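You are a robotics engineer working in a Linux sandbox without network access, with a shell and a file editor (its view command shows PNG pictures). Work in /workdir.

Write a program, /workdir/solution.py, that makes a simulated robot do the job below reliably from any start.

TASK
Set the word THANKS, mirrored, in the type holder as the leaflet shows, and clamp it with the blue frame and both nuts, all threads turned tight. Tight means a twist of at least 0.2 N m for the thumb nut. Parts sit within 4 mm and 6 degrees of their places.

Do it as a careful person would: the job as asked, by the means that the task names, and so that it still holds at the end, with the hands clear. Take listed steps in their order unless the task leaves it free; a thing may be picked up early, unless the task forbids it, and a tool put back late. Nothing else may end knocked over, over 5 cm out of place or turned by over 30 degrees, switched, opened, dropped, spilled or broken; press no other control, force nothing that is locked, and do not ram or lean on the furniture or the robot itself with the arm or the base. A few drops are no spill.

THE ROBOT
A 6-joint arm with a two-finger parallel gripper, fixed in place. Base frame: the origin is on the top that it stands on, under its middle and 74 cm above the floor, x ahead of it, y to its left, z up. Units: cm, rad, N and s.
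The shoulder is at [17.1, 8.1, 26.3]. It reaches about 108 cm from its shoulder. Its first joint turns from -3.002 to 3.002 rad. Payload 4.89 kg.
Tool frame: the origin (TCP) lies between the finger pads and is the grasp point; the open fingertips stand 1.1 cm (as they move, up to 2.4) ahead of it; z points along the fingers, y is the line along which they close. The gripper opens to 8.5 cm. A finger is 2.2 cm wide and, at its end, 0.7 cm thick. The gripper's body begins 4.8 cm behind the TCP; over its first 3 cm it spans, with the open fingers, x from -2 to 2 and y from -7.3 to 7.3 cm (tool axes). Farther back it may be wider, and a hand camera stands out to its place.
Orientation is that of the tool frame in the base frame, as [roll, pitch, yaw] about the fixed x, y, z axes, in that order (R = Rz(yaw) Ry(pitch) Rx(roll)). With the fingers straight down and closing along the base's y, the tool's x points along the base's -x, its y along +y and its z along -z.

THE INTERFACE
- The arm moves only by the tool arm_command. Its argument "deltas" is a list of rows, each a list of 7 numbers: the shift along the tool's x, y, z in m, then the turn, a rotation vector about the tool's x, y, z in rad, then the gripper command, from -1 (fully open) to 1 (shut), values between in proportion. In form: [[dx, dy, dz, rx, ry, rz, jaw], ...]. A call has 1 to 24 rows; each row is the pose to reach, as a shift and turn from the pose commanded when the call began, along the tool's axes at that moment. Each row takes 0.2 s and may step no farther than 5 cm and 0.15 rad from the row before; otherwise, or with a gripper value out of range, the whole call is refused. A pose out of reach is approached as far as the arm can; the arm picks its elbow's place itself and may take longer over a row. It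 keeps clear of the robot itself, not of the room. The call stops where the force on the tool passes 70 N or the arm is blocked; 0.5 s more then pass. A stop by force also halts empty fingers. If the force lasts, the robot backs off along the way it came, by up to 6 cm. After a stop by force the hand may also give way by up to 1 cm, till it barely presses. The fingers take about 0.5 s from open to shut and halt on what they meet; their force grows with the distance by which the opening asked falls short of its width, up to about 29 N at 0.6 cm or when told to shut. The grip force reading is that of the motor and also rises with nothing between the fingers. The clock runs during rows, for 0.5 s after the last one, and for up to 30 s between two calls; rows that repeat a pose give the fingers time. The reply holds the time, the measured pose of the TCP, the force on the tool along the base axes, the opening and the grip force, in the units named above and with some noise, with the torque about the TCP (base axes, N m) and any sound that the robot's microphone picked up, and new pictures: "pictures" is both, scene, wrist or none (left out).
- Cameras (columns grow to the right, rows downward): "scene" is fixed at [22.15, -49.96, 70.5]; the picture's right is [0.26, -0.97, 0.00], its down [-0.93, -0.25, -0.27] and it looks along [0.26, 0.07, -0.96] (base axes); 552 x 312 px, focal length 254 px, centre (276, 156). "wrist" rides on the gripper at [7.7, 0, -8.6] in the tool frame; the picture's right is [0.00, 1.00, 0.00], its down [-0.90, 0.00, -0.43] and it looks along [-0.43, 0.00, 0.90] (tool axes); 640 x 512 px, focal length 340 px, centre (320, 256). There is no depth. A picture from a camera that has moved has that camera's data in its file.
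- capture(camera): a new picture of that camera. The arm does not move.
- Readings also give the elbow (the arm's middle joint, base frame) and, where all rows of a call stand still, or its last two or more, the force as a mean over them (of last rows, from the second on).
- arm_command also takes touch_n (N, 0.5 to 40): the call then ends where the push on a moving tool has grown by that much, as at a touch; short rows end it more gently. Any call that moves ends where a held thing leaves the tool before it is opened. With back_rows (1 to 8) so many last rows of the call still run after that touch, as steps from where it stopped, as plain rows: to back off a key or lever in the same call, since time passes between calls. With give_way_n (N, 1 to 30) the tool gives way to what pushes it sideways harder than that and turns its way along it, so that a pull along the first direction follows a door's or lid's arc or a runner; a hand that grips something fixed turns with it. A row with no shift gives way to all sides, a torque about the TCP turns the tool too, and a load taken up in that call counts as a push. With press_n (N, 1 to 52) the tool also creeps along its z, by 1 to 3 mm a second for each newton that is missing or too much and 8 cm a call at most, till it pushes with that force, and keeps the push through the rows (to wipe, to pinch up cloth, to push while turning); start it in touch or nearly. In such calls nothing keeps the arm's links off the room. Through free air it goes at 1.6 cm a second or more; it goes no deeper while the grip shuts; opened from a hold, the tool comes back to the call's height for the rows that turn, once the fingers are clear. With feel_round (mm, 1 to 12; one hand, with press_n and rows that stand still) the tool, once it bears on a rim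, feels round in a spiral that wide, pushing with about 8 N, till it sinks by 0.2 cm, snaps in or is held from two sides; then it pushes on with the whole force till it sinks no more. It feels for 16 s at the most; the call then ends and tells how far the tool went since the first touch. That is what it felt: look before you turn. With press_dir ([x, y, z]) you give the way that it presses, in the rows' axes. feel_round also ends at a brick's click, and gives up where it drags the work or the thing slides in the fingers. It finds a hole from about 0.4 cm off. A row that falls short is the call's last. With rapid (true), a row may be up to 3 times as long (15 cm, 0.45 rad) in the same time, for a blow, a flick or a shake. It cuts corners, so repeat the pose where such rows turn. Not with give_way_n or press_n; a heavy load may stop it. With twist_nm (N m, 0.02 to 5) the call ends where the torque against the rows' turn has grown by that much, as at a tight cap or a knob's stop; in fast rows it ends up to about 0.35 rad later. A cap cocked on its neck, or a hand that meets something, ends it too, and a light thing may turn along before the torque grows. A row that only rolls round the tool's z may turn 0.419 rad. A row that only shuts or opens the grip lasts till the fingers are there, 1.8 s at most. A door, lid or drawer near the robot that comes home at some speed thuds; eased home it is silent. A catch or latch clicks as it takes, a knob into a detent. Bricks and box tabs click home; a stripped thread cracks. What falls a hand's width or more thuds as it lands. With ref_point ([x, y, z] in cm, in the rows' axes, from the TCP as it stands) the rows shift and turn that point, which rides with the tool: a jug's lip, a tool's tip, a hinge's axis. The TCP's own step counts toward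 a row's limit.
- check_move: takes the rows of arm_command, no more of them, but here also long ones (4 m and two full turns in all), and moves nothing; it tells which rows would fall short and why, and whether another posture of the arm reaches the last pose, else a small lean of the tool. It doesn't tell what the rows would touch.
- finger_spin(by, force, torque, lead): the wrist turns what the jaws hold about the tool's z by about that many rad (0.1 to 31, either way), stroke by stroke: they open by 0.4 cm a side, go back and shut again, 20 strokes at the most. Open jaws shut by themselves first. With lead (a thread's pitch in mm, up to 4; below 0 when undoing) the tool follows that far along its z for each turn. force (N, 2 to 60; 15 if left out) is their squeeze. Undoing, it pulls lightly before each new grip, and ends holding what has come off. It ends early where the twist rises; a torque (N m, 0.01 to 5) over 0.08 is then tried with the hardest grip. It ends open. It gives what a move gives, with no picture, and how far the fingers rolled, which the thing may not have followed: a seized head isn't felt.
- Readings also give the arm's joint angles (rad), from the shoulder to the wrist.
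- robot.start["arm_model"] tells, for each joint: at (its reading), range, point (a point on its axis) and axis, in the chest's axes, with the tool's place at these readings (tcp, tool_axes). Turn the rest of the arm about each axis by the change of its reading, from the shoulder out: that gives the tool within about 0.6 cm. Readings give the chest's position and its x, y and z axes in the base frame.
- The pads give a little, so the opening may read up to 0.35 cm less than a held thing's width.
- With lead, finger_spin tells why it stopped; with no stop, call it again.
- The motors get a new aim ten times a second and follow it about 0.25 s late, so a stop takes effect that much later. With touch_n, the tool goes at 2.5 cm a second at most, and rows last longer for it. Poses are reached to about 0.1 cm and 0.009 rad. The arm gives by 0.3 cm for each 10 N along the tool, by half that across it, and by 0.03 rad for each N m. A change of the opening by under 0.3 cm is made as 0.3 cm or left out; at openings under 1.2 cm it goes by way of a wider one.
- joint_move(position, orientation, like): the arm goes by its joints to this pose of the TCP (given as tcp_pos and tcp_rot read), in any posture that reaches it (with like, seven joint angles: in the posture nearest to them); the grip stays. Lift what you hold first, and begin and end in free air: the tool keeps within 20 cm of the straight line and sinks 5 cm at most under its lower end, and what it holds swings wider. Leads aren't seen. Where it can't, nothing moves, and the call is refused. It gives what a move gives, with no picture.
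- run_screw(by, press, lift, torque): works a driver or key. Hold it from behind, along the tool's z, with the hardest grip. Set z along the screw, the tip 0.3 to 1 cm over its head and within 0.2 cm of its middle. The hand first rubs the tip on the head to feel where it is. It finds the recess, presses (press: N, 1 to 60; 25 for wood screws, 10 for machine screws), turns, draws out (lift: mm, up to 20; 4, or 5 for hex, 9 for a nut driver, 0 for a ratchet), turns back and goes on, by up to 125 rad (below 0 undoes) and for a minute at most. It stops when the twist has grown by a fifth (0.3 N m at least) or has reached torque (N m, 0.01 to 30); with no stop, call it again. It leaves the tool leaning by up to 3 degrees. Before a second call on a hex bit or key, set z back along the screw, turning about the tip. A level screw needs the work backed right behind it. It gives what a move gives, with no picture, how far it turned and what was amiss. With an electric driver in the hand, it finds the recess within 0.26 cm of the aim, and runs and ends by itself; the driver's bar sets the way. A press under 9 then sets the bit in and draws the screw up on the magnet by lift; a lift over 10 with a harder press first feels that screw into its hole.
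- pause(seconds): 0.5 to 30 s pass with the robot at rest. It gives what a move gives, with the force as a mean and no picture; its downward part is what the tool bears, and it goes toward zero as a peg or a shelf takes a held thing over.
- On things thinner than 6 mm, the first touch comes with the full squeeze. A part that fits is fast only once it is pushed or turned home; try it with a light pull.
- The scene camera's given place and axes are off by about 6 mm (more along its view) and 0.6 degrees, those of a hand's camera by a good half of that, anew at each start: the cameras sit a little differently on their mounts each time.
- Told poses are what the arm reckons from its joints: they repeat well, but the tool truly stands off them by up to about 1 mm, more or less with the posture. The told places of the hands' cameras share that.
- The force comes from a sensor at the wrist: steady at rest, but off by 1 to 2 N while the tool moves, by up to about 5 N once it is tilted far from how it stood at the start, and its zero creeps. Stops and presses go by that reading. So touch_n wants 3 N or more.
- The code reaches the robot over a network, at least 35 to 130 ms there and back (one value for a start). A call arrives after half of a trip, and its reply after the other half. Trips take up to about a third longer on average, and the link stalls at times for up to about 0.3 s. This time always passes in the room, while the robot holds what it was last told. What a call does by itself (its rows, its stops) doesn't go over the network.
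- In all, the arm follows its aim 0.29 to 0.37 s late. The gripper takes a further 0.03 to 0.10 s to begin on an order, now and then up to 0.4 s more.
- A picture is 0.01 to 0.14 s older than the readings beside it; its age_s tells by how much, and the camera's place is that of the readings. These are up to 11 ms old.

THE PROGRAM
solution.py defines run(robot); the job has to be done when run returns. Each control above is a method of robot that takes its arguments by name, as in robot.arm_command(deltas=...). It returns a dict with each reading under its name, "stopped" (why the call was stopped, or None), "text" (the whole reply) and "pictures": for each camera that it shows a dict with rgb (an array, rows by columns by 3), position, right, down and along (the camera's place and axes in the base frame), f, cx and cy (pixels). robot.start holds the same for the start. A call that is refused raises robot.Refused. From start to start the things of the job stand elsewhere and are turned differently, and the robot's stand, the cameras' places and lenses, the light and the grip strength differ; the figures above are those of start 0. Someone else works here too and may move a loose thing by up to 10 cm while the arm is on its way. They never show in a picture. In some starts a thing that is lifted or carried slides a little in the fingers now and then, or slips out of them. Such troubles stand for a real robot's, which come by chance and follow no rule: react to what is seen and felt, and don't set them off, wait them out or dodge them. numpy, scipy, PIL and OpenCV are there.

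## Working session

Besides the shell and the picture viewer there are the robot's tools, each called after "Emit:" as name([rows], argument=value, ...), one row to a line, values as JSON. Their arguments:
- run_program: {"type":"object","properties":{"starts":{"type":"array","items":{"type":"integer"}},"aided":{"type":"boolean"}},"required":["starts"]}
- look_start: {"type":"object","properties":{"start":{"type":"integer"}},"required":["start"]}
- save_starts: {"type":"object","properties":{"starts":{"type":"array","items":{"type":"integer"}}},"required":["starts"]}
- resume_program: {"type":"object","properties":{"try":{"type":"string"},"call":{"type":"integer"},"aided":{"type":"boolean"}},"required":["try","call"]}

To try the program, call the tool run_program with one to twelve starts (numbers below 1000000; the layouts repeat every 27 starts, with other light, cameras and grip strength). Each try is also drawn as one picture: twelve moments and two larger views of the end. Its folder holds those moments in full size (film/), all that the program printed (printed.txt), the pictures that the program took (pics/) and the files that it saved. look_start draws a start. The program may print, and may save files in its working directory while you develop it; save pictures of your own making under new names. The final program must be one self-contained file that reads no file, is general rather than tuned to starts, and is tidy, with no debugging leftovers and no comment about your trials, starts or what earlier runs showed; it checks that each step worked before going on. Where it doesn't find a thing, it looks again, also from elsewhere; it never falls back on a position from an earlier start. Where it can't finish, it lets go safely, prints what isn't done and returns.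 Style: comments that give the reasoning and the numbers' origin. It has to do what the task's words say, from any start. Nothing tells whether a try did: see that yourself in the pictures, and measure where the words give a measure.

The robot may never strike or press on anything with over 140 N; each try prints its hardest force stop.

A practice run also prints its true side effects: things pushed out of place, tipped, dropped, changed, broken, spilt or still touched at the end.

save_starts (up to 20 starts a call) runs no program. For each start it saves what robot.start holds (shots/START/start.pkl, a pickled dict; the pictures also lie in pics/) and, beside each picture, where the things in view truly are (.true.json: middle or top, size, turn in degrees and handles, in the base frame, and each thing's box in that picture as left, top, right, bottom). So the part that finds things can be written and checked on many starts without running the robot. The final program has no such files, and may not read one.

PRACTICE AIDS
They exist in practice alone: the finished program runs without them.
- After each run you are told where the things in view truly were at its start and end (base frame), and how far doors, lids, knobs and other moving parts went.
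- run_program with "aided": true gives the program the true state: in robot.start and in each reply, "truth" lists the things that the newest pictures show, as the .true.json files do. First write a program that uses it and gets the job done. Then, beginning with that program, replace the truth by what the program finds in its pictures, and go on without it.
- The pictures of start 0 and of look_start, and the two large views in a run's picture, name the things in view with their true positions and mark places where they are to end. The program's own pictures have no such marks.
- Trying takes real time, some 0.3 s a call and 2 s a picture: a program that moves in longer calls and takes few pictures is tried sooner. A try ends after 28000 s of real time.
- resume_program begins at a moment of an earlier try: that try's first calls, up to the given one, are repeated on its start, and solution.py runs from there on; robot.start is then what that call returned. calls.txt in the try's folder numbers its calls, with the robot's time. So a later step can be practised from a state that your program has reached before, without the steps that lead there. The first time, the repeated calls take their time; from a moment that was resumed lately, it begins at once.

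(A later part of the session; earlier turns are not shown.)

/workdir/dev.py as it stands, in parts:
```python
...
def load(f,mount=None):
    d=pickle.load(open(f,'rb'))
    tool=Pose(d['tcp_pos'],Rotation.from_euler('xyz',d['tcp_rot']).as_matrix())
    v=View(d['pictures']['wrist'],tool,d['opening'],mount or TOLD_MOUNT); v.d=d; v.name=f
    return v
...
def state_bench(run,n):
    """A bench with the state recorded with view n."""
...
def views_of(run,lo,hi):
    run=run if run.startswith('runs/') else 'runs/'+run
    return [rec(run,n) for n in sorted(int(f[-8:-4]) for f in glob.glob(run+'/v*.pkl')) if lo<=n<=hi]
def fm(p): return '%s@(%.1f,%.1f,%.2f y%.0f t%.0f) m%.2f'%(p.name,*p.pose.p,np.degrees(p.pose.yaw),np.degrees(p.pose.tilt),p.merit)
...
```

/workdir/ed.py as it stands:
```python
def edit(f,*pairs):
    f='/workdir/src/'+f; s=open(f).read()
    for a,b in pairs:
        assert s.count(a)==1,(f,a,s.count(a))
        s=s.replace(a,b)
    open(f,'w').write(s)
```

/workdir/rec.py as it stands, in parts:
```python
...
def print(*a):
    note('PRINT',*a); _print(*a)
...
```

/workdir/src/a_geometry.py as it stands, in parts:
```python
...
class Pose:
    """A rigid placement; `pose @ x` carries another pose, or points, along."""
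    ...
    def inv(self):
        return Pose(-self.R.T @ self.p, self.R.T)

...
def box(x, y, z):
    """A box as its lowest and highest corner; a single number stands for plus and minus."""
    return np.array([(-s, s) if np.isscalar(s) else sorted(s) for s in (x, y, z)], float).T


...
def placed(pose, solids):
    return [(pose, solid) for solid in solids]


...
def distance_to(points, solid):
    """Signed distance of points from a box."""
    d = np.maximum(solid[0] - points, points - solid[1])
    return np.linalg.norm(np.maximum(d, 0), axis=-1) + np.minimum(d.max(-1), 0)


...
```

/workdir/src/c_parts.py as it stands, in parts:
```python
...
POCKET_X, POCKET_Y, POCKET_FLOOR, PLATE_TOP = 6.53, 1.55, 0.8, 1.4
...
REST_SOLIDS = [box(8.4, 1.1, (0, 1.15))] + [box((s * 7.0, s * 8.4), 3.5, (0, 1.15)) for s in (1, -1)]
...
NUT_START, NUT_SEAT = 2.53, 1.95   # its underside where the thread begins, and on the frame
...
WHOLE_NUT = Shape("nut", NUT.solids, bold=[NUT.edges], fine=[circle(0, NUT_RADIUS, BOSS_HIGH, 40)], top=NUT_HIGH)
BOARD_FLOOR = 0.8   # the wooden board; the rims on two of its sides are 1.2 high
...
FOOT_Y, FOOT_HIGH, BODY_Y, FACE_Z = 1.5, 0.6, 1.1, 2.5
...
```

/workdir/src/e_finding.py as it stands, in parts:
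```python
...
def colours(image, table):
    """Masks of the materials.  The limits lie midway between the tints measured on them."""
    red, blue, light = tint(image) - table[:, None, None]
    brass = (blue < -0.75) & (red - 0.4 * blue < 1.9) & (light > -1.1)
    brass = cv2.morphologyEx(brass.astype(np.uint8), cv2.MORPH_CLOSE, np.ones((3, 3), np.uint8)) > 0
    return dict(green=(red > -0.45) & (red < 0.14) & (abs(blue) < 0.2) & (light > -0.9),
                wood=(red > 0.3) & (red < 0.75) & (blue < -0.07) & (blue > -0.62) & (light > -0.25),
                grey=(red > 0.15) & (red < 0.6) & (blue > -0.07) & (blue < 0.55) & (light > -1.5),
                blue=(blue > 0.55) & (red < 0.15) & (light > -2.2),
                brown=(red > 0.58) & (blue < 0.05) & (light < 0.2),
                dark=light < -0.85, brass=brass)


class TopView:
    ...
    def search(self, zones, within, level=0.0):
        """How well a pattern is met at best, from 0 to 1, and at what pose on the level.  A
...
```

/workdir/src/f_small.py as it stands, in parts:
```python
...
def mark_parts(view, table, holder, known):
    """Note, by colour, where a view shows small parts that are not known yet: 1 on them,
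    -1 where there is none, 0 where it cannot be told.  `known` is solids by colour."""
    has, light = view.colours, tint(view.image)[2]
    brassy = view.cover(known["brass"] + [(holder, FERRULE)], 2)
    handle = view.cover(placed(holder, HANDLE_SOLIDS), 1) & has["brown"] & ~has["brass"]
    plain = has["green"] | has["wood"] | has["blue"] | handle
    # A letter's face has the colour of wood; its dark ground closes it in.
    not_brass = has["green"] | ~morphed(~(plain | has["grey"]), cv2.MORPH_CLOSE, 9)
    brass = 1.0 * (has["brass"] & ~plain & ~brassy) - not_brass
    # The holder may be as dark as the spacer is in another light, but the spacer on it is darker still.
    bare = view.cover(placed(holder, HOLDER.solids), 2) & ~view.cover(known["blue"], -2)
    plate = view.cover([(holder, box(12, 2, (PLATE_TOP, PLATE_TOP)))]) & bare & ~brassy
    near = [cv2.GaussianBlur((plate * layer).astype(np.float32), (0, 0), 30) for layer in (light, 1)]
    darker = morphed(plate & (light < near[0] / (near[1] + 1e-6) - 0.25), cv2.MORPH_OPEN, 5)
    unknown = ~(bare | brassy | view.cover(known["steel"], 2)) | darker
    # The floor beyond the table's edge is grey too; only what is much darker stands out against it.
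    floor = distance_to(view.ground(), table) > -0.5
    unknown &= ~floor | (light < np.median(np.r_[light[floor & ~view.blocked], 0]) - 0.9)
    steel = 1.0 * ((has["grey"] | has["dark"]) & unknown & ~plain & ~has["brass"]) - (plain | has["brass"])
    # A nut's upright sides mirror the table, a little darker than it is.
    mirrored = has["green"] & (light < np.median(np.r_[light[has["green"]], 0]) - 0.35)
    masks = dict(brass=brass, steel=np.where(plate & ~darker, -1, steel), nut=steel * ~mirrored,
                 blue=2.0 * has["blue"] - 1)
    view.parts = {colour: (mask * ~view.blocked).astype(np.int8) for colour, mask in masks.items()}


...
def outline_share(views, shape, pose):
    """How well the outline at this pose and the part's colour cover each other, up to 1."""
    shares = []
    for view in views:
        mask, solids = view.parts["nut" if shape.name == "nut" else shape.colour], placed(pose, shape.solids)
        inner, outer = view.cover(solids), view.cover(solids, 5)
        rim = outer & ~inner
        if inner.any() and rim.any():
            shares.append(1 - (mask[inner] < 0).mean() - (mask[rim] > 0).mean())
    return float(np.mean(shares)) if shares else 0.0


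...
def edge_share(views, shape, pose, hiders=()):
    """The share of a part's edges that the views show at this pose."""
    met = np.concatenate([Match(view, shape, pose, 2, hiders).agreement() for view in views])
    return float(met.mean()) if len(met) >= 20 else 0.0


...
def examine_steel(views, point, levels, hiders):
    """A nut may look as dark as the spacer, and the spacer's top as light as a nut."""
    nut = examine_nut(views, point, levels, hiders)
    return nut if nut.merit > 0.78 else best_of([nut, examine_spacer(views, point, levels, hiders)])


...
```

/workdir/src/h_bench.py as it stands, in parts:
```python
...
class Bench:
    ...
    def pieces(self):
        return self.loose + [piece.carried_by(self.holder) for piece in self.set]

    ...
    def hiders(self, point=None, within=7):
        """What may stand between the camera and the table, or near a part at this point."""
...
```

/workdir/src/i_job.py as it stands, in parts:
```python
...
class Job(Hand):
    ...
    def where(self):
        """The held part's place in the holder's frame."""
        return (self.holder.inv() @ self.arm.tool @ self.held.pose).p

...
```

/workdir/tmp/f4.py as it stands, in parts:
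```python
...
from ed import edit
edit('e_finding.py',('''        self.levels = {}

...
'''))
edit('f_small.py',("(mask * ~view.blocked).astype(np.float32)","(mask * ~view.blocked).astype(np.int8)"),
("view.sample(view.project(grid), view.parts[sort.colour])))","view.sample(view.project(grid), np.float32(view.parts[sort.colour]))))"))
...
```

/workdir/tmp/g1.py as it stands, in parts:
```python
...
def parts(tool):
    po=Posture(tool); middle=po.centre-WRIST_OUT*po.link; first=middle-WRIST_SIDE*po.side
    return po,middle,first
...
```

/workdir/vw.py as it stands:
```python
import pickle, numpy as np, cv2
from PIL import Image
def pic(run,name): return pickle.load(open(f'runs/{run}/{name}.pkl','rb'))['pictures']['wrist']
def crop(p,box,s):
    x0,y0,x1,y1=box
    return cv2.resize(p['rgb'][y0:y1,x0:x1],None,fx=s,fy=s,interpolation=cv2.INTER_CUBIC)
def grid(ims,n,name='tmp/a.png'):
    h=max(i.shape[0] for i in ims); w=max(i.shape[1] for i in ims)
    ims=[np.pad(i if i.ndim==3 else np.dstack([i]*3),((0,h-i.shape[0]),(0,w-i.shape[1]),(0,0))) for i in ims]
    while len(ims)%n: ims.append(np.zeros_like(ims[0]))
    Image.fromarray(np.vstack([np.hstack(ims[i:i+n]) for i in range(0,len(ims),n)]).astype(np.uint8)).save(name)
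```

```bash
cd /workdir && grep -h "examined brass" runs/0{2[4-9],3[01]}_*/notes.txt | awk '{print $NF, $0}' | sort | awk '{m=substr($1,2)+0; if (m>=0.45 && m<0.74) print}' | cut -d' ' -f1,5- | head -80; grep -h " hover " runs/0{2[4-9],3[01]}_*/notes.txt | awk '{m=($4>$5)?$4:$5; print m,$3}' | sort | head -30;  grep -h " left " runs/0{2[4-9],3[01]}_*/notes.txt | awk '{print $4,$3}' | sort | head -20
```

```text
m0.45 0.95 letter@(27.1,-50.3,1.49 y-174 t95) m0.45
m0.46 0.96 letter@(29.7,-45.8,1.25 y-104 t88) m0.46
m0.47 0.96 letter@(16.9,-52.7,1.07 y-137 t91) m0.47
m0.47 1.0 letter@(27.0,-49.9,1.82 y-115 t115) m0.47
m0.47 0.36 letter@(21.3,13.2,2.39 y5 t174) m0.47
m0.48 0.48 letter@(26.4,11.1,1.26 y-175 t72) m0.48
m0.49 0.38 letter@(25.0,-81.4,0.43 y-174 t6) m0.49
m0.50 0.77 letter@(31.3,-46.6,1.43 y16 t94) m0.50
m0.51 0.66 letter@(24.1,-80.4,0.58 y-90 t20) m0.51
m0.57 0.97 letter@(25.9,-48.5,2.02 y-92 t91) m0.57
m0.58 0.08 letter@(18.3,-57.6,2.18 y-66 t79) m0.58
m0.60 0.08 letter@(33.3,-66.6,0.55 y-168 t24) m0.60
m0.65 0.78 S@(36.9,-86.4,0.80 y-161 t0) m0.65
m0.66 0.92 letter@(34.5,-58.0,2.52 y13 t179) m0.66
m0.66 0.59 letter@(34.7,-92.9,0.00 y-54 t0) m0.66
m0.68 0.72 letter@(43.2,-84.8,1.57 y116 t104) m0.68
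m0.68 0.73 letter@(41.3,-58.1,0.78 y79 t90) m0.68
m0.69 0.72 letter@(41.3,-58.1,0.82 y75 t91) m0.69
m0.69 0.61 L@(19.0,-80.5,0.80 y92 t0) m0.69
m0.69 0.5 H@(27.4,-71.7,0.80 y82 t0) m0.69
m0.70 1.04 E@(31.5,-79.4,0.80 y108 t0) m0.70
m0.70 1.1 letter@(31.2,-59.6,3.25 y92 t178) m0.70
m0.70 0.93 L@(28.3,-91.7,0.80 y94 t0) m0.70
m0.70 0.63 L@(19.1,-80.6,0.80 y90 t0) m0.70
m0.70 0.91 L@(24.1,-90.5,0.80 y90 t0) m0.70
m0.70 0.92 E@(36.8,-90.5,0.80 y91 t0) m0.70
m0.70 0.8 K@(30.4,-87.3,0.80 y21 t0) m0.70
m0.70 0.8 L@(17.2,-84.9,0.80 y93 t0) m0.70
m0.71 0.92 N@(27.4,-88.4,0.80 y-42 t0) m0.71
m0.71 0.59 N@(44.6,-74.0,-0.00 y-154 t0) m0.71
m0.71 0.87 E@(41.1,-90.9,0.80 y94 t0) m0.71
m0.71 0.53 L@(29.1,-75.5,0.80 y90 t0) m0.71
m0.71 0.56 L@(29.1,-75.5,0.80 y91 t0) m0.71
m0.71 0.5 L@(24.2,-75.4,0.80 y89 t0) m0.71
m0.71 0.46 L@(27.1,-65.2,0.80 y91 t0) m0.71
m0.72 0.63 E@(31.5,-79.4,0.80 y108 t0) m0.72
m0.72 0.64 E@(31.6,-79.4,0.80 y108 t0) m0.72
m0.72 0.7 L@(29.1,-80.5,0.80 y91 t0) m0.72
m0.72 0.81 L@(24.0,-85.5,0.80 y90 t0) m0.72
m0.72 0.73 L@(29.0,-80.5,0.80 y91 t0) m0.72
m0.72 0.45 H@(27.4,-71.7,0.80 y-98 t0) m0.72
m0.72 0.62 A@(25.5,-74.7,0.80 y170 t0) m0.72
m0.72 0.8 S@(36.9,-86.4,0.80 y-162 t0) m0.72
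m0.72 0.64 E@(36.9,-80.5,0.80 y90 t0) m0.72
m0.72 2.0 S@(19.6,-48.1,-0.00 y179 t0) m0.72
m0.72 0.81 S@(28.3,-91.1,0.42 y162 t19) m0.72
m0.72 0.66 letter@(35.2,-61.5,0.82 y72 t91) m0.72
m0.73 1.02 N@(27.5,-88.4,0.80 y138 t0) m0.73
m0.73 0.62 L@(29.1,-75.5,0.80 y90 t0) m0.73
m0.73 0.51 A@(40.3,-66.0,-0.00 y-126 t0) m0.73
m0.73 0.75 E@(36.9,-80.5,0.80 y89 t0) m0.73
m0.73 0.93 N@(16.5,-89.4,0.80 y124 t0) m0.73
m0.73 0.73 L@(29.2,-80.5,0.80 y89 t0) m0.73
m0.73 0.47 A@(29.1,-61.1,1.40 y127 t0) m0.73
m0.73 0.61 L@(24.1,-80.5,0.80 y91 t0) m0.73
m0.73 0.65 L@(20.0,-77.5,0.80 y91 t0) m0.73
m0.73 0.81 letter@(28.6,-94.7,0.91 y-174 t90) m0.73
m0.73 0.57 S@(27.1,-84.6,0.80 y-41 t0) m0.73
m0.73 0.63 letter@(30.5,-52.0,1.06 y-159 t91) m0.73
m0.73 0.8 letter@(31.8,-76.0,0.86 y-42 t92) m0.73
m0.73 0.32 K@(46.2,-55.2,-0.00 y-6 t0) m0.73
m0.73 0.92 L@(28.2,-91.8,0.80 y95 t0) m0.73
0.0 A
0.0 N
0.01 nut
0.02 S
0.03 S
0.05 A
0.05 T
0.36 letter
0.39 nut
0.41 letter
0.41 letter
0.42 nut
0.42 nut
0.42 nut
0.46 nut
0.46 nut
0.47 letter
0.48 letter
0.5 letter
0.5 nut
0.5 nut
0.5 spacer
0.51 nut
0.51 nut
0.52 letter
0.52 letter
0.52 nut
0.53 letter
0.53 spacer
0.53 spacer
0.41 spacer
0.42 spacer
0.45 spacer
0.46 spacer
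0.47 spacer
0.48 spacer
0.49 spacer
0.51 spacer
0.52 spacer
0.52 spacer
0.53 spacer
0.54 spacer
0.54 spacer
0.55 spacer
0.55 spacer
0.56 spacer
0.57 spacer
0.57 spacer
0.57 spacer
0.58 spacer
```

```bash
cd /workdir && for f in runs/0{2[4-9],3[01]}_*/notes.txt; do awk -v f=$(dirname $f | cut -c6-) '/ plan /{pl=$3" "$4" "$5" "$6} / hover /{m=($4>$5)?$4:$5; if (m>0.06 && m<0.56) {print f, pl, "|", $0; k=1; next}} k&&/examined|gripped/{print "      ->", substr($0,1,90); k=0}' $f; done | cut -c1-170
```

```text
024_start15 nut@(15.2,-43.6,0.00 y-90 t0) m1.00 | 1092 hover nut 0.51 0.51 [0.13 0.05 -0.00 0.00 0.00 0.00]
      -> 1099 gripped False 2.52 2.58
024_start15 nut@(24.0,-45.6,0.00 y90 t0) m1.00 | 1125 hover nut 0.52 0.52 [0.01 0.05 -0.00 0.00 -0.00 -0.00]
      -> 1132 gripped False 2.52 2.58
024_start21 letter@(18.0,-62.0,1.60 y0 t103) m1.00 | 188 hover letter 0.55 0.55 [0.03 0.01 0.06 0.00 0.31 -0.07]
      -> 195 gripped False 1.92 1.8
024_start25 spacer@(36.4,-63.9,-0.00 y136 t0) m0.73 | 700 hover spacer 0.55 0.55 [-0.01 0.00 -0.00 0.00 -0.00 -0.16]
      -> 707 gripped False 2.2 2.2
024_start6 letter@(18.0,-64.8,0.95 y90 t90) m1.00 | 500 hover letter 0.52 0.52 [-0.00 -0.13 -0.13 -2.48 0.00 0.00]
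      -> 507 gripped False 2.21 2.2
024_start7 letter@(38.3,-61.0,1.60 y-7 t105) m0.78 | 441 hover letter 0.47 0.47 [-0.02 -0.05 -0.18 -0.01 2.38 -0.66]
      -> 457 examined brass 1.06 letter@(38.2,-61.0,1.56 y-6 t103) m0.78
024_start7 spacer@(37.4,-65.3,-0.00 y123 t0) m0.67 | 704 hover spacer 0.5 0.5 [0.03 -0.00 -0.00 0.00 -0.00 -0.06]
      -> 711 gripped False 2.2 2.2
024_start7 spacer@(44.8,-56.8,2.05 y153 t91) m0.65 | 960 hover spacer 0.53 0.53 [0.00 0.02 -0.07 -0.03 0.00 -0.00]
      -> 967 gripped False 2.2 2.2
024_start8 letter@(41.2,-58.0,0.75 y180 t90) m1.00 | 123 hover letter 0.41 0.41 [0.00 0.12 -0.16 -2.75 0.00 -0.00]
      -> 139 examined brass 0.72 letter@(41.3,-58.1,0.82 y75 t91) m0.69
024_start8 letter@(41.3,-58.1,0.82 y75 t91) m0.69 | 190 hover letter 0.36 0.36 [0.00 -0.03 -0.07 3.62 0.17 0.06]
      -> 206 examined brass 0.73 letter@(41.3,-58.1,0.78 y79 t90) m0.68
024_start8 letter@(30.1,-76.3,1.00 y-130 t92) m0.74 | 321 hover letter 0.53 0.53 [0.01 0.02 -0.25 2.02 0.00 0.08]
      -> 328 gripped False 2.19 2.2
024_start8 letter@(45.2,-72.6,1.04 y51 t92) m0.75 | 566 hover letter 0.54 0.54 [-0.00 0.05 0.02 1.02 0.01 0.03]
      -> 573 gripped False 2.19 2.2
025_start105 spacer@(21.8,-73.6,-0.00 y-178 t0) m0.71 | 331 hover spacer 0.53 0.53 [0.03 -0.00 -0.00 -0.00 -0.00 1.10]
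      -> 338 gripped False 2.21 2.2
027_start1 nut@(38.4,-61.2,1.34 y180 t90) m1.00 | 949 hover nut 0.46 0.46 [0.03 0.05 -0.16 -0.94 0.54 0.00]
      -> 968 examined steel 0.74 nut@(38.4,-61.1,1.28 y-89 t92) m0.79
027_start1 nut@(38.4,-61.1,1.28 y-89 t92) m0.79 | 971 hover nut 0.46 0.46 [-0.00 -0.22 -0.13 -2.40 -0.00 0.08]
      -> 985 examined steel 0.76 nut@(38.4,-62.7,1.22 y-90 t90) m0.75
027_start1 nut@(38.4,-61.2,1.34 y180 t90) m1.00 | 1031 hover nut 0.5 0.5 [0.22 -0.12 -0.17 -1.60 -2.77 -0.00]
      -> 1037 gripped False 2.52 2.58
027_start25 letter@(50.0,-47.6,0.75 y135 t90) m1.00 | 129 hover letter 0.5 0.5 [0.00 0.06 -0.06 -0.19 0.00 -0.00]
      -> 136 gripped False 2.2 2.2
027_start25 letter@(42.0,-45.2,1.60 y45 t103) m1.00 | 621 hover letter 0.52 0.52 [-0.06 -0.02 -0.08 0.00 -0.93 0.22]
      -> 628 gripped False 1.8 1.8
027_start3 letter@(12.2,-55.9,2.44 y117 t178) m0.81 | 99 hover letter 0.48 0.48 [0.02 0.03 0.00 -0.03 0.02 1.11]
      -> 114 examined brass 0.76 letter@(12.2,-55.9,2.44 y117 t179) m0.86
027_start3 nut@(35.2,-56.8,1.34 y180 t90) m1.00 | 1093 hover nut 0.42 0.42 [-0.04 0.02 -0.05 2.07 3.59 0.00]
      -> 1112 examined steel 0.81 nut@(35.6,-58.4,1.24 y-90 t90) m0.80
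027_start3 nut@(35.2,-56.8,1.34 y180 t90) m1.00 | 1159 hover nut 0.5 0.5 [-0.14 0.08 -0.02 0.37 0.64 0.00]
      -> 1166 gripped False 2.52 2.58
027_start4 nut@(24.4,-58.4,1.34 y180 t90) m1.00 | 1404 hover nut 0.42 0.42 [0.05 -0.09 -0.15 2.85 1.64 0.00]
      -> 1422 examined steel 0.77 nut@(24.6,-60.0,1.28 y-90 t90) m0.76
027_start4 nut@(24.4,-58.4,1.34 y-0 t90) m1.00 | 1469 hover nut 0.39 0.39 [0.07 -0.11 -0.07 3.00 1.73 -0.00]
      -> 1482 examined steel 0.78 nut@(24.3,-58.5,1.18 y89 t90) m0.82
030_start117 letter@(46.0,-32.4,1.60 y45 t103) m1.00 | 200 hover letter 0.41 0.41 [0.09 -0.03 -0.12 0.00 2.92 -0.67]
      -> 216 examined brass 0.97 letter@(46.1,-32.4,1.64 y44 t105) m0.80
030_start120 nut@(23.2,-62.8,1.25 y27 t90) m1.00 | 561 hover nut 0.42 0.42 [-0.00 0.16 -0.14 -3.03 -0.00 0.00]
      -> 579 examined steel 0.76 nut@(23.4,-64.4,1.30 y90 t91) m0.75
030_start120 nut@(23.2,-62.8,1.34 y-0 t90) m1.00 | 625 hover nut 0.51 0.51 [-0.07 0.12 0.07 -2.65 -1.53 0.00]
      -> 632 gripped False 2.51 2.58
```

```bash
cd /workdir && grep " left " runs/0{2[4-9],3[01]}_*/notes.txt | awk '$4<0.62' | cut -c6-140; grep -h " holder " runs/0{2[4-9],3[01]}_*/notes.txt | grep -v find | awk '{print $3}' | sort | head -30 | tr '\n' ' '; echo; grep -h " nut " runs/0{2[4-9],3[01]}_*/notes.txt | awk '$2=="nut"{print $3}' | sort | head -20 | tr '\n' ' '; echo; grep -h " held " runs/0{2[4-9],3[01]}_*/notes.txt | awk '{print $4,$3}' | sort | head -30 | tr '\n' ';'; echo;  grep -h " spacer \[" runs/0{2[4-9],3[01]}_*/notes.txt | cut -d' ' -f3- | tr '\n' ';'
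```

```text
024_start20/notes.txt:538 left spacer 0.52 [-0.02 0.04 -0.00 0.00 0.00 0.06]
024_start7/notes.txt:1011 left spacer 0.42 [-0.17 0.04 0.00 0.00 0.00 -0.03]
024_start8/notes.txt:908 left spacer 0.56 [-0.09 0.01 0.00 0.00 0.00 0.02]
025_start100/notes.txt:369 left spacer 0.55 [-0.07 0.03 -0.00 0.00 0.00 -0.25]
025_start104/notes.txt:378 left spacer 0.58 [-0.05 -0.02 -0.00 0.00 0.00 -0.09]
025_start105/notes.txt:380 left spacer 0.52 [0.05 0.04 0.00 -0.00 0.00 0.04]
025_start106/notes.txt:362 left spacer 0.47 [-0.12 0.04 -0.00 -0.00 0.00 0.19]
025_start107/notes.txt:314 left spacer 0.48 [-0.15 -0.03 0.00 -0.00 0.00 -0.65]
025_start108/notes.txt:466 left spacer 0.54 [-0.16 -0.02 0.00 -0.00 0.00 -0.36]
025_start110/notes.txt:443 left spacer 0.49 [-0.14 0.02 -0.00 0.00 0.00 0.11]
027_start1/notes.txt:661 left spacer 0.53 [-0.18 0.04 0.00 0.00 0.00 0.27]
027_start15/notes.txt:725 left spacer 0.57 [-0.15 0.02 -0.00 -0.00 0.00 0.04]
027_start3/notes.txt:869 left spacer 0.61 [-0.11 0.02 -0.00 0.00 0.00 -0.13]
030_start114/notes.txt:327 left spacer 0.57 [-0.13 0.04 -0.00 -0.00 0.00 0.75]
030_start116/notes.txt:354 left spacer 0.41 [-0.17 0.00 0.00 0.00 -0.00 -0.53]
030_start120/notes.txt:447 left spacer 0.61 [-0.14 0.04 -0.00 -0.00 0.00 0.28]
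030_start121/notes.txt:384 left spacer 0.6 [0.14 0.03 0.00 0.00 -0.00 -0.34]
030_start122/notes.txt:372 left spacer 0.45 [-0.10 -0.03 0.00 -0.00 0.00 0.08]
030_start123/notes.txt:398 left spacer 0.55 [-0.04 0.01 0.00 0.00 0.00 0.04]
031_start124/notes.txt:350 left spacer 0.59 [-0.17 0.03 -0.00 0.00 0.00 -0.13]
031_start128/notes.txt:350 left spacer 0.57 [0.04 -0.03 0.00 -0.00 0.00 0.14]
031_start129/notes.txt:518 left spacer 0.59 [-0.04 -0.04 -0.00 -0.00 0.00 -0.36]
031_start130/notes.txt:430 left spacer 0.54 [-0.02 0.03 0.00 -0.00 0.00 0.68]
031_start133/notes.txt:405 left spacer 0.51 [-0.14 -0.01 -0.00 -0.00 -0.00 0.18]
031_start134/notes.txt:337 left spacer 0.46 [-0.15 -0.03 -0.00 0.00 0.00 -0.04]
0.41 0.49 0.57 0.58 0.59 0.59 0.6 0.61 0.61 0.62 0.63 0.63 0.63 0.63 0.63 0.64 0.64 0.64 0.64 0.64 0.65 0.65 0.66 0.66 0.66 0.66 0.66 0.66 0.66 0.66 
0.66 0.75 0.77 0.8 0.84 0.85 0.86 0.86 0.87 0.87 0.87 0.87 0.88 0.88 0.88 0.88 0.88 0.88 0.89 0.89 
0.65 nut;0.65 nut;0.66 nut;0.66 nut;0.7 frame;0.71 frame;0.71 frame;0.71 frame;0.71 nut;0.73 H;0.73 frame;0.73 frame;0.74 K;0.74 K;0.74 frame;0.74 frame;0.75 K;0.75 S;0.75 T;0.75 frame;0.76 N;0.76 frame;0.76 frame;0.76 frame;0.77 H;0.77 S;0.77 frame;0.77 frame;0.77 frame;0.77 frame;
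[-0.68 -0.30];DROP spacer [4.33 3.45 4.37];[-0.51 -0.31];[-0.26 -0.16];[-0.65 -0.35];DROP spacer [5.64 -3.57 4.34];[-0.97 -0.62];[-0.49 -0.32];DROP spacer [5.14 0.63 4.28];[-1.07 -0.98];[0.14 0.22];DROP spacer [5.66 -0.24 4.27];[-1.62 -1.89];[1.35 0.42];[-0.87 -0.92];[-0.95 -1.33];[-0.94 -1.44];[-1.92 -2.29];[-0.85 -0.66];[-0.31 -0.40];[-0.48 -1.36];[-0.22 -0.43];[-1.45 -1.11];[-0.84 -1.11];DROP spacer [7.39 2.23 4.34];[0.17 0.16];[0.02 0.35];[-1.01 -0.96];[0.10 -0.55];DROP spacer [10.23 0.47 4.24];[-0.58 -1.27];[-1.46 -1.77];DROP spacer [8.59 0.57 4.31];[0.21 0.52];[-1.24 -1.09];[-4.02 -5.04];[-1.09 -1.04];DROP spacer [8.14 -0.81 4.24];[-0.16 0.07];[-0.93 -0.74];[0.80 1.09];[-0.22 -0.17];[-1.73 -1.73];[-0.26 -0.07];[-0.01 -0.19];[-0.40 -0.80];[-0.86 -0.33];[-1.57 -1.78];[0.13 0.88];[-0.71 -1.00];[0.05 -0.34];[-0.15 -0.42];[-1.33 -1.66];[0.01 -0.56];[-0.41 -0.62];[-1.06 -0.72];[-0.78 -1.01];[-0.89 -1.24];[-0.42 -0.83];
```

```bash
cd /workdir && cat > tmp/h4.py <<'EOF'
import sys,re; sys.path.insert(0,'/workdir')
from dev import *
import dev
cases=[]
for f in sorted(glob.glob('runs/0[23][0-9]_*/notes.txt')):
    run=f.split('/')[1]
    if int(run[:3])<25: continue
    prev=0
    for l in open(f):
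        w=l.split()
        if not w or not w[0].isdigit(): continue
        n=int(w[0])
        m=re.search(r'examined steel \S+ (\w+)@\((\S+?),(\S+?),(\S+) y(\S+) t(\d+)\) m(\S+)',l)
        if m:
            me=float(m[7])
            if (m[1]=='spacer' and 0.45<me<0.74) or (0.55<me<0.73): cases.append((run,prev,n,m[1],np.array([float(m[2]),float(m[3]),1.2]),me,l.strip()))
        prev=n
print(len(cases))
out=[]
for run,lo,hi,name,p,me,l in cases:
    try:
        b=state_bench(run,max(int(f[-8:-4]) for f in glob.glob(f'runs/{run}/v*.pkl') if int(f[-8:-4])<=hi))
    except Exception as e: print(run,hi,'skip',e); continue
    V=views_of(run,lo+1,hi)[-5:]
    if len(V)<2: continue
    z=float(re.search(r',(\S+?) y',l)[1].split(',')[-1]); p[2]=max(z,1.2)
    levels=[0.0,BOARD_FLOOR]
    if distance_to(b.holder.inv()@p,box(12.5,3,9))<0: levels+=[PLATE_TOP,NUT_SEAT,POCKET_FLOOR+FACE_Z]
    known = collections.defaultdict(list, brass=placed(b.frame_rest, REST_SOLIDS))
    for piece in b.pieces(): known[piece.shape.colour] += piece.solids
    T=lambda S:[(q.p,q.R,s) for q,s in S]
    out.append(dict(run=run,lo=lo,hi=hi,l=l,p=p,levels=levels,hid=T(b.hiders(p,8.5)),known={k:T(v) for k,v in known.items()},table=b.table,holder=(b.holder.p,b.holder.R)))
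pickle.dump(out,open('tmp/steelcases.pk','wb')); print(len(out))
EOF
time python3 tmp/h4.py
```

```text
57
57
real	0m16.583s
user	0m14.891s
sys	0m0.778s
```

```bash
cd /workdir && cat > tmp/h5.py <<'EOF'
import sys,re; sys.path.insert(0,'/workdir')
from dev import *
U=lambda S:[(Pose(p,R),s) for p,R,s in S]
cases=pickle.load(open('tmp/steelcases.pk','rb'))
k,n=int(sys.argv[1]),int(sys.argv[2])
for c in cases[k::n]:
    V=views_of(c['run'],c['lo']+1,c['hi'])[-5:]
    known=collections.defaultdict(list,{k:U(v) for k,v in c['known'].items()})
    for v in V: mark_parts(v,c['table'],Pose(*c['holder']),known)
    hid=U(c['hid'])
    pc=examine_steel(V,c['p'],c['levels'],hid)
    sh=WHOLE_NUT if pc.name=='nut' else pc.shape
    print(c['run'],c['l'].split(None,3)[3].ljust(52),'->',fm(pc).ljust(44),'edge %.2f out %.2f'%(edge_share(V,sh,pc.pose,hid),outline_share(V,sh,pc.pose)),flush=True)
EOF
python3 - <<'EOF'
from ed import edit
edit('f_small.py',('''    masks = dict(brass=brass, steel=np.where(plate & ~darker, -1, steel), nut=steel * ~mirrored,
''','''    masks = dict(brass=brass, steel=np.where(plate & ~darker, -1, steel), nut=steel * ~mirrored,
                 spacer=np.where(plate & ~darker, -1, steel) * ~has["shade"],
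'''),('''        mask, solids = view.parts["nut" if shape.name == "nut" else shape.colour], placed(pose, shape.solids)''',
'''        mask, solids = view.parts.get(shape.name, view.parts[shape.colour]), placed(pose, shape.solids)'''))
edit('e_finding.py',('''                dark=light < -0.85, brass=brass)''','''                dark=light < -0.85, shade=(light < -0.85) & (red < 0), brass=brass)'''))
EOF
(python3 tmp/h5.py 0 2 > tmp/o0.txt & python3 tmp/h5.py 1 2 > tmp/o1.txt; wait); cat tmp/o0.txt tmp/o1.txt | awk '{print $(NF-4), $0}' | sort | cut -d' ' -f2-
```

```text
Traceback (most recent call last):
  File "/workdir/tmp/h5.py", line 11, in <module>
    pc=examine_steel(V,c['p'],c['levels'],hid)
  File "solution_all", line 1088, in examine_steel
  File "solution_all", line 1074, in examine_nut
  File "solution_all", line 1021, in fitted
  File "solution_all", line 990, in outline_share
KeyError: None
Traceback (most recent call last):
  File "/workdir/tmp/h5.py", line 11, in <module>
    pc=examine_steel(V,c['p'],c['levels'],hid)
  File "solution_all", line 1088, in examine_steel
  File "solution_all", line 1074, in examine_nut
  File "solution_all", line 1021, in fitted
  File "solution_all", line 990, in outline_share
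KeyError: None
```

```bash
cd /workdir && python3 - <<'EOF'
from ed import edit
edit('f_small.py',('''        mask, solids = view.parts.get(shape.name, view.parts[shape.colour]), placed(pose, shape.solids)''',
'''        mask = view.parts[shape.name if shape.name in view.parts else shape.colour]
        solids = placed(pose, shape.solids)'''))
EOF
(python3 tmp/h5.py 0 2 > tmp/o0.txt & python3 tmp/h5.py 1 2 > tmp/o1.txt; wait); cat tmp/o0.txt tmp/o1.txt | awk '{print $(NF-4), $0}' | sort | cut -d' ' -f2-
```

```text
025_start109 0.3 spacer@(25.2,11.7,1.09 y5 t39) m0.50             -> spacer@(25.3,11.2,0.72 y-1 t25) m0.48        edge 0.35 out 0.62
025_start109 0.3 spacer@(25.9,11.5,2.23 y2 t129) m0.46            -> spacer@(25.2,10.3,0.87 y5 t42) m0.48         edge 0.33 out 0.63
025_start111 0.34 nut@(20.7,-61.1,2.32 y119 t83) m0.57            -> nut@(20.9,-61.9,0.36 y-61 t31) m0.48         edge 0.51 out 0.69
031_start125 0.97 spacer@(-24.4,-71.6,1.50 y179 t97) m0.48        -> nut@(-23.7,-71.8,1.55 y176 t101) m0.48       edge 0.26 out 0.70
027_start4 0.32 nut@(31.6,-50.0,1.11 y85 t35) m0.59             -> nut@(31.7,-49.6,1.88 y85 t66) m0.49          edge 0.37 out 0.69
025_start109 0.29 spacer@(25.2,11.1,1.12 y6 t44) m0.49            -> spacer@(25.2,11.8,1.22 y4 t51) m0.53         edge 0.36 out 0.70
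027_start4 0.27 nut@(28.8,-48.8,2.89 y-6 t109) m0.56            -> nut@(28.3,-48.7,2.50 y172 t81) m0.53         edge 0.15 out 0.91
025_start109 0.27 spacer@(33.6,1.6,0.75 y-99 t94) m0.58           -> nut@(33.1,1.9,1.30 y-160 t180) m0.54         edge 0.25 out 0.80
027_start3 0.29 nut@(19.4,-58.3,2.77 y30 t107) m0.57            -> nut@(20.3,-58.1,2.20 y-38 t85) m0.55         edge 0.41 out 0.80
027_start4 0.89 nut@(31.8,-51.9,2.72 y-95 t108) m0.59           -> nut@(32.5,-51.6,2.67 y-162 t96) m0.55        edge 0.23 out 0.86
027_start20 0.3 nut@(30.0,-57.4,2.55 y103 t90) m0.58             -> nut@(30.3,-57.8,1.76 y-78 t55) m0.58         edge 0.36 out 0.81
027_start4 0.76 nut@(46.7,-50.3,2.05 y-76 t21) m0.58            -> nut@(46.7,-50.3,2.05 y-70 t22) m0.59         edge 0.39 out 0.78
025_start111 0.34 spacer@(30.5,6.7,0.78 y-84 t94) m0.58           -> spacer@(30.5,6.7,0.78 y-87 t94) m0.60        edge 0.36 out 0.85
027_start4 0.33 nut@(31.0,-49.8,2.11 y-6 t86) m0.61             -> nut@(30.0,-49.8,2.74 y-5 t145) m0.60         edge 0.32 out 0.87
027_start4 0.52 nut@(29.5,-95.7,1.32 y90 t97) m0.59             -> nut@(29.9,-95.7,1.32 y90 t97) m0.60          edge 0.31 out 0.88
027_start4 0.87 nut@(30.1,-49.8,2.64 y-6 t147) m0.61            -> nut@(30.9,-49.9,2.50 y174 t93) m0.60         edge 0.27 out 0.93
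025_start111 0.31 spacer@(30.2,6.6,0.72 y-90 t94) m0.58           -> spacer@(30.1,6.6,0.73 y-87 t94) m0.62        edge 0.38 out 0.86
031_start125 0.34 nut@(13.4,-60.1,1.94 y-84 t74) m0.59            -> nut@(13.2,-58.9,2.34 y-87 t107) m0.62        edge 0.34 out 0.90
031_start127 0.34 nut@(34.4,-51.5,1.95 y-130 t0) m0.63            -> nut@(34.4,-51.5,1.95 y-130 t0) m0.63         edge 0.74 out 0.84
031_start126 0.58 spacer@(40.3,-57.8,-0.00 y60 t0) m0.64          -> spacer@(40.3,-57.8,-0.00 y60 t0) m0.66       edge 0.56 out 0.75
031_start125 0.91 spacer@(2.6,-86.4,-0.00 y137 t0) m0.60          -> spacer@(2.6,-86.4,-0.00 y137 t0) m0.68       edge 0.50 out 0.87
031_start125 0.94 nut@(19.2,-19.3,-0.00 y5 t0) m0.68              -> nut@(19.2,-19.3,-0.00 y5 t0) m0.68           edge 0.66 out 0.65
031_start130 0.91 spacer@(51.1,-77.9,-0.00 y113 t0) m0.64         -> spacer@(51.1,-77.9,-0.00 y113 t0) m0.68      edge 0.55 out 0.81
027_start4 0.95 spacer@(28.2,-48.5,1.40 y-4 t0) m0.71           -> spacer@(28.2,-48.5,1.40 y-4 t0) m0.69        edge 0.63 out 0.75
031_start125 0.75 spacer@(2.6,-86.3,-0.00 y137 t0) m0.60          -> spacer@(2.6,-86.3,-0.00 y137 t0) m0.69       edge 0.51 out 0.87
031_start125 0.78 spacer@(2.6,-86.3,-0.00 y136 t0) m0.58          -> spacer@(2.6,-86.3,-0.00 y136 t0) m0.69       edge 0.49 out 0.90
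027_start25 0.78 spacer@(41.7,-54.5,1.40 y177 t0) m0.70          -> spacer@(41.7,-54.5,1.40 y-3 t0) m0.70        edge 0.67 out 0.73
031_start130 0.86 spacer@(51.1,-77.9,-0.00 y115 t0) m0.68         -> spacer@(51.1,-77.9,-0.00 y115 t0) m0.70      edge 0.56 out 0.83
030_start116 0.74 spacer@(24.9,-81.4,0.80 y7 t0) m0.71            -> spacer@(24.9,-81.4,0.80 y7 t0) m0.71         edge 0.65 out 0.76
030_start120 2.0 spacer@(42.8,-43.2,0.00 y134 t0) m0.70           -> spacer@(42.8,-43.2,0.00 y134 t0) m0.71       edge 0.59 out 0.83
031_start129 0.87 spacer@(29.6,-81.3,0.80 y151 t0) m0.70          -> spacer@(29.6,-81.3,0.80 y-29 t0) m0.71       edge 0.60 out 0.81
025_start101 0.8 spacer@(41.4,-83.6,0.80 y53 t0) m0.72            -> spacer@(41.4,-83.6,0.80 y53 t0) m0.72        edge 0.67 out 0.77
025_start102 0.67 spacer@(29.6,-81.3,0.80 y151 t0) m0.70          -> spacer@(29.6,-81.3,0.80 y151 t0) m0.72       edge 0.65 out 0.78
025_start110 0.81 spacer@(38.6,-85.5,0.80 y151 t0) m0.72          -> spacer@(38.6,-85.5,0.80 y151 t0) m0.72       edge 0.64 out 0.79
027_start1 2.0 spacer@(19.5,-50.0,-0.00 y0 t0) m0.71            -> spacer@(19.5,-50.0,-0.00 y0 t0) m0.72        edge 0.57 out 0.86
027_start4 2.0 spacer@(25.2,-58.9,-0.00 y-1 t0) m0.68           -> spacer@(25.2,-58.9,-0.00 y-1 t0) m0.72       edge 0.54 out 0.90
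030_start117 0.79 spacer@(15.1,-76.3,0.00 y112 t0) m0.69          -> spacer@(15.1,-76.3,0.00 y112 t0) m0.72       edge 0.57 out 0.87
030_start120 0.94 spacer@(17.0,-69.3,0.00 y39 t0) m0.72           -> spacer@(17.0,-69.3,0.00 y39 t0) m0.72        edge 0.55 out 0.88
030_start121 0.86 spacer@(33.5,-46.4,-0.00 y90 t0) m0.71          -> spacer@(33.5,-46.4,-0.00 y90 t0) m0.72       edge 0.57 out 0.87
031_start129 1.02 nut@(36.8,-45.0,-0.00 y-26 t0) m0.72            -> nut@(36.8,-45.0,-0.00 y-26 t0) m0.72         edge 0.78 out 0.62
025_start100 0.78 spacer@(46.4,-60.7,0.00 y169 t0) m0.72          -> spacer@(46.4,-60.7,0.00 y169 t0) m0.73       edge 0.57 out 0.88
025_start103 0.95 spacer@(51.1,-77.9,-0.00 y113 t0) m0.73         -> spacer@(51.1,-77.9,-0.00 y113 t0) m0.73      edge 0.58 out 0.88
025_start104 0.52 spacer@(27.3,-97.7,0.80 y13 t0) m0.73           -> spacer@(27.3,-97.7,0.80 y13 t0) m0.73        edge 0.64 out 0.83
025_start107 0.8 spacer@(12.9,-72.2,0.00 y169 t0) m0.72           -> spacer@(12.9,-72.2,0.00 y169 t0) m0.73       edge 0.60 out 0.87
027_start21 0.8 spacer@(19.8,-44.7,1.67 y89 t110) m0.72          -> spacer@(19.8,-44.7,1.67 y90 t110) m0.73      edge 0.65 out 0.82
027_start21 0.97 spacer@(29.6,-81.3,0.80 y152 t0) m0.73          -> spacer@(29.6,-81.3,0.80 y152 t0) m0.73       edge 0.61 out 0.85
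027_start4 0.98 spacer@(18.3,-93.0,-0.00 y116 t0) m0.72         -> spacer@(18.3,-93.0,-0.00 y116 t0) m0.73      edge 0.55 out 0.90
031_start128 0.8 spacer@(41.3,-83.6,0.80 y53 t0) m0.73            -> spacer@(41.3,-83.6,0.80 y53 t0) m0.73        edge 0.67 out 0.79
027_start1 0.8 spacer@(34.9,-97.7,-0.00 y35 t0) m0.73           -> spacer@(34.9,-97.7,-0.00 y35 t0) m0.74       edge 0.56 out 0.91
031_start127 0.77 spacer@(46.5,-60.7,0.00 y169 t0) m0.73          -> spacer@(46.5,-60.7,0.00 y169 t0) m0.74       edge 0.59 out 0.88
025_start105 0.88 spacer@(21.8,-73.6,-0.00 y-178 t0) m0.71        -> spacer@(21.8,-73.6,-0.00 y2 t0) m0.75        edge 0.59 out 0.90
027_start15 2.0 spacer@(25.2,-62.1,-0.00 y-90 t0) m0.70          -> spacer@(25.2,-62.1,-0.00 y-90 t0) m0.75      edge 0.64 out 0.86
027_start19 0.93 spacer@(46.4,-60.7,0.00 y167 t0) m0.73          -> spacer@(46.4,-60.7,0.00 y167 t0) m0.75       edge 0.61 out 0.89
031_start135 0.86 spacer@(15.1,-66.8,-0.00 y70 t0) m0.72          -> spacer@(15.1,-66.8,-0.00 y70 t0) m0.76       edge 0.64 out 0.88
027_start15 0.94 spacer@(3.1,-80.8,0.00 y169 t0) m0.73           -> spacer@(3.1,-80.8,0.00 y169 t0) m0.77        edge 0.61 out 0.92
030_start122 0.92 spacer@(36.7,-65.1,0.00 y166 t0) m0.73          -> spacer@(36.7,-65.1,0.00 y166 t0) m0.77       edge 0.63 out 0.90
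027_start25 0.88 spacer@(36.4,-63.9,0.00 y-44 t0) m0.72          -> spacer@(36.4,-63.9,0.00 y136 t0) m0.79       edge 0.64 out 0.93
```

```bash
cd /workdir && grep -n "nut@(29.5,-54.9" runs/02*/notes.txt; grep -B14 -A6 "nut@(34.4,-51.5" runs/031_start127/notes.txt | cut -c1-150; grep -B8 -A4 "nut@(29.5,-54.9" runs/024*/notes.txt | cut -c1-170; grep -h calibrated runs/031_start127/notes.txt
```

```text
runs/024_start20/notes.txt:93:347 examined steel 0.43 nut@(29.5,-54.9,0.00 y-103 t0) m0.61
483 STEP screwing on the nut by the spacer 984.5
490 examined steel 1.04 nut@(24.6,-21.0,-0.00 y-120 t0) m0.88
500 examined steel 0.61 spacer@(24.9,-21.5,0.74 y21 t47) m0.26
500 plan nut@(24.6,-21.0,-0.00 y-120 t0) m0.88 slant 7 2.58 4.28 (39.6,-43.2,0.00 y-90 t0)
503 hover nut 0.94 0.94 [0.00 -0.01 -0.00 -0.00 0.00 -0.00]
510 gripped False 2.55 2.58
515 put down [0.00 -0.04 -0.02 -0.05 0.30 0.08]
525 examined steel 2.0 nut@(39.6,-43.2,-0.00 y-41 t0) m0.92
525 plan nut@(39.6,-43.2,-0.00 y-41 t0) m0.92 slant 0 2.58 4.28 None
528 hover nut 0.94 0.94 [0.00 0.03 -0.00 0.00 -0.00 0.00]
535 gripped False 2.52 2.58
537 STOPPED stopped in row 9: the held thing left the tool; the commanded pose is now the measured one [32.5, -45.52, 7.67] 0.0
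539 PRINT Trying again: the nut slipped out of the fingers.
553 examined steel 1.07 nut@(35.7,-46.0,-0.00 y7 t0) m0.93
563 examined steel 0.34 nut@(34.4,-51.5,1.95 y-130 t0) m0.63
563 plan nut@(35.7,-46.0,-0.00 y7 t0) m0.93 slant 0 2.58 4.28 None
567 hover nut 0.94 0.94 [0.00 0.01 -0.00 0.00 -0.00 0.00]
574 gripped False 2.55 2.58
579 held nut 0.91 [-0.06 -0.04 -0.06 0.55 -0.42 0.16]
579   in hand [-0.01 -0.06 -0.01] -0.13
579 holder 0.8 [0.03 -0.12 1.02]
runs/024_start20/notes.txt-302 STEP setting the A 593.6
runs/024_start20/notes.txt-307 examined brass 0.63 A@(49.6,-80.1,-0.00 y-93 t0) m0.84
runs/024_start20/notes.txt-307 plan A@(49.6,-80.1,-0.00 y-93 t0) m0.84 slant 0 2.2 3.9000000000000004 None
runs/024_start20/notes.txt-311 hover A 0.98 0.86 [0.00 -0.00 -0.00 0.00 0.00 -0.38]
runs/024_start20/notes.txt-318 gripped False 2.2 2.2
runs/024_start20/notes.txt-320 X DROP A [0.26 -0.31 4.28]
runs/024_start20/notes.txt-325 PRINT Trying again: the A slipped out of the fingers.
runs/024_start20/notes.txt-337 examined brass 0.47 A@(29.1,-61.1,1.40 y127 t0) m0.73
runs/024_start20/notes.txt:347 examined steel 0.43 nut@(29.5,-54.9,0.00 y-103 t0) m0.61
runs/024_start20/notes.txt-347 plan A@(29.1,-61.1,1.40 y127 t0) m0.73 slant 0 2.2 3.9000000000000004 None
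runs/024_start20/notes.txt-351 hover A 0.78 0.54 [0.01 -0.04 0.00 -0.00 0.00 -1.60]
runs/024_start20/notes.txt-358 gripped False 2.2 2.2
runs/024_start20/notes.txt-362 held A 0.95 [-0.14 -0.02 -0.06 0.03 2.19 -0.53]
24 calibrated [0.08 -0.01 0.21 0.21 0.15 0.50] [0.85 0.88 0.81 0.95] (24.0,-51.7,-0.00 y180 t0)
```

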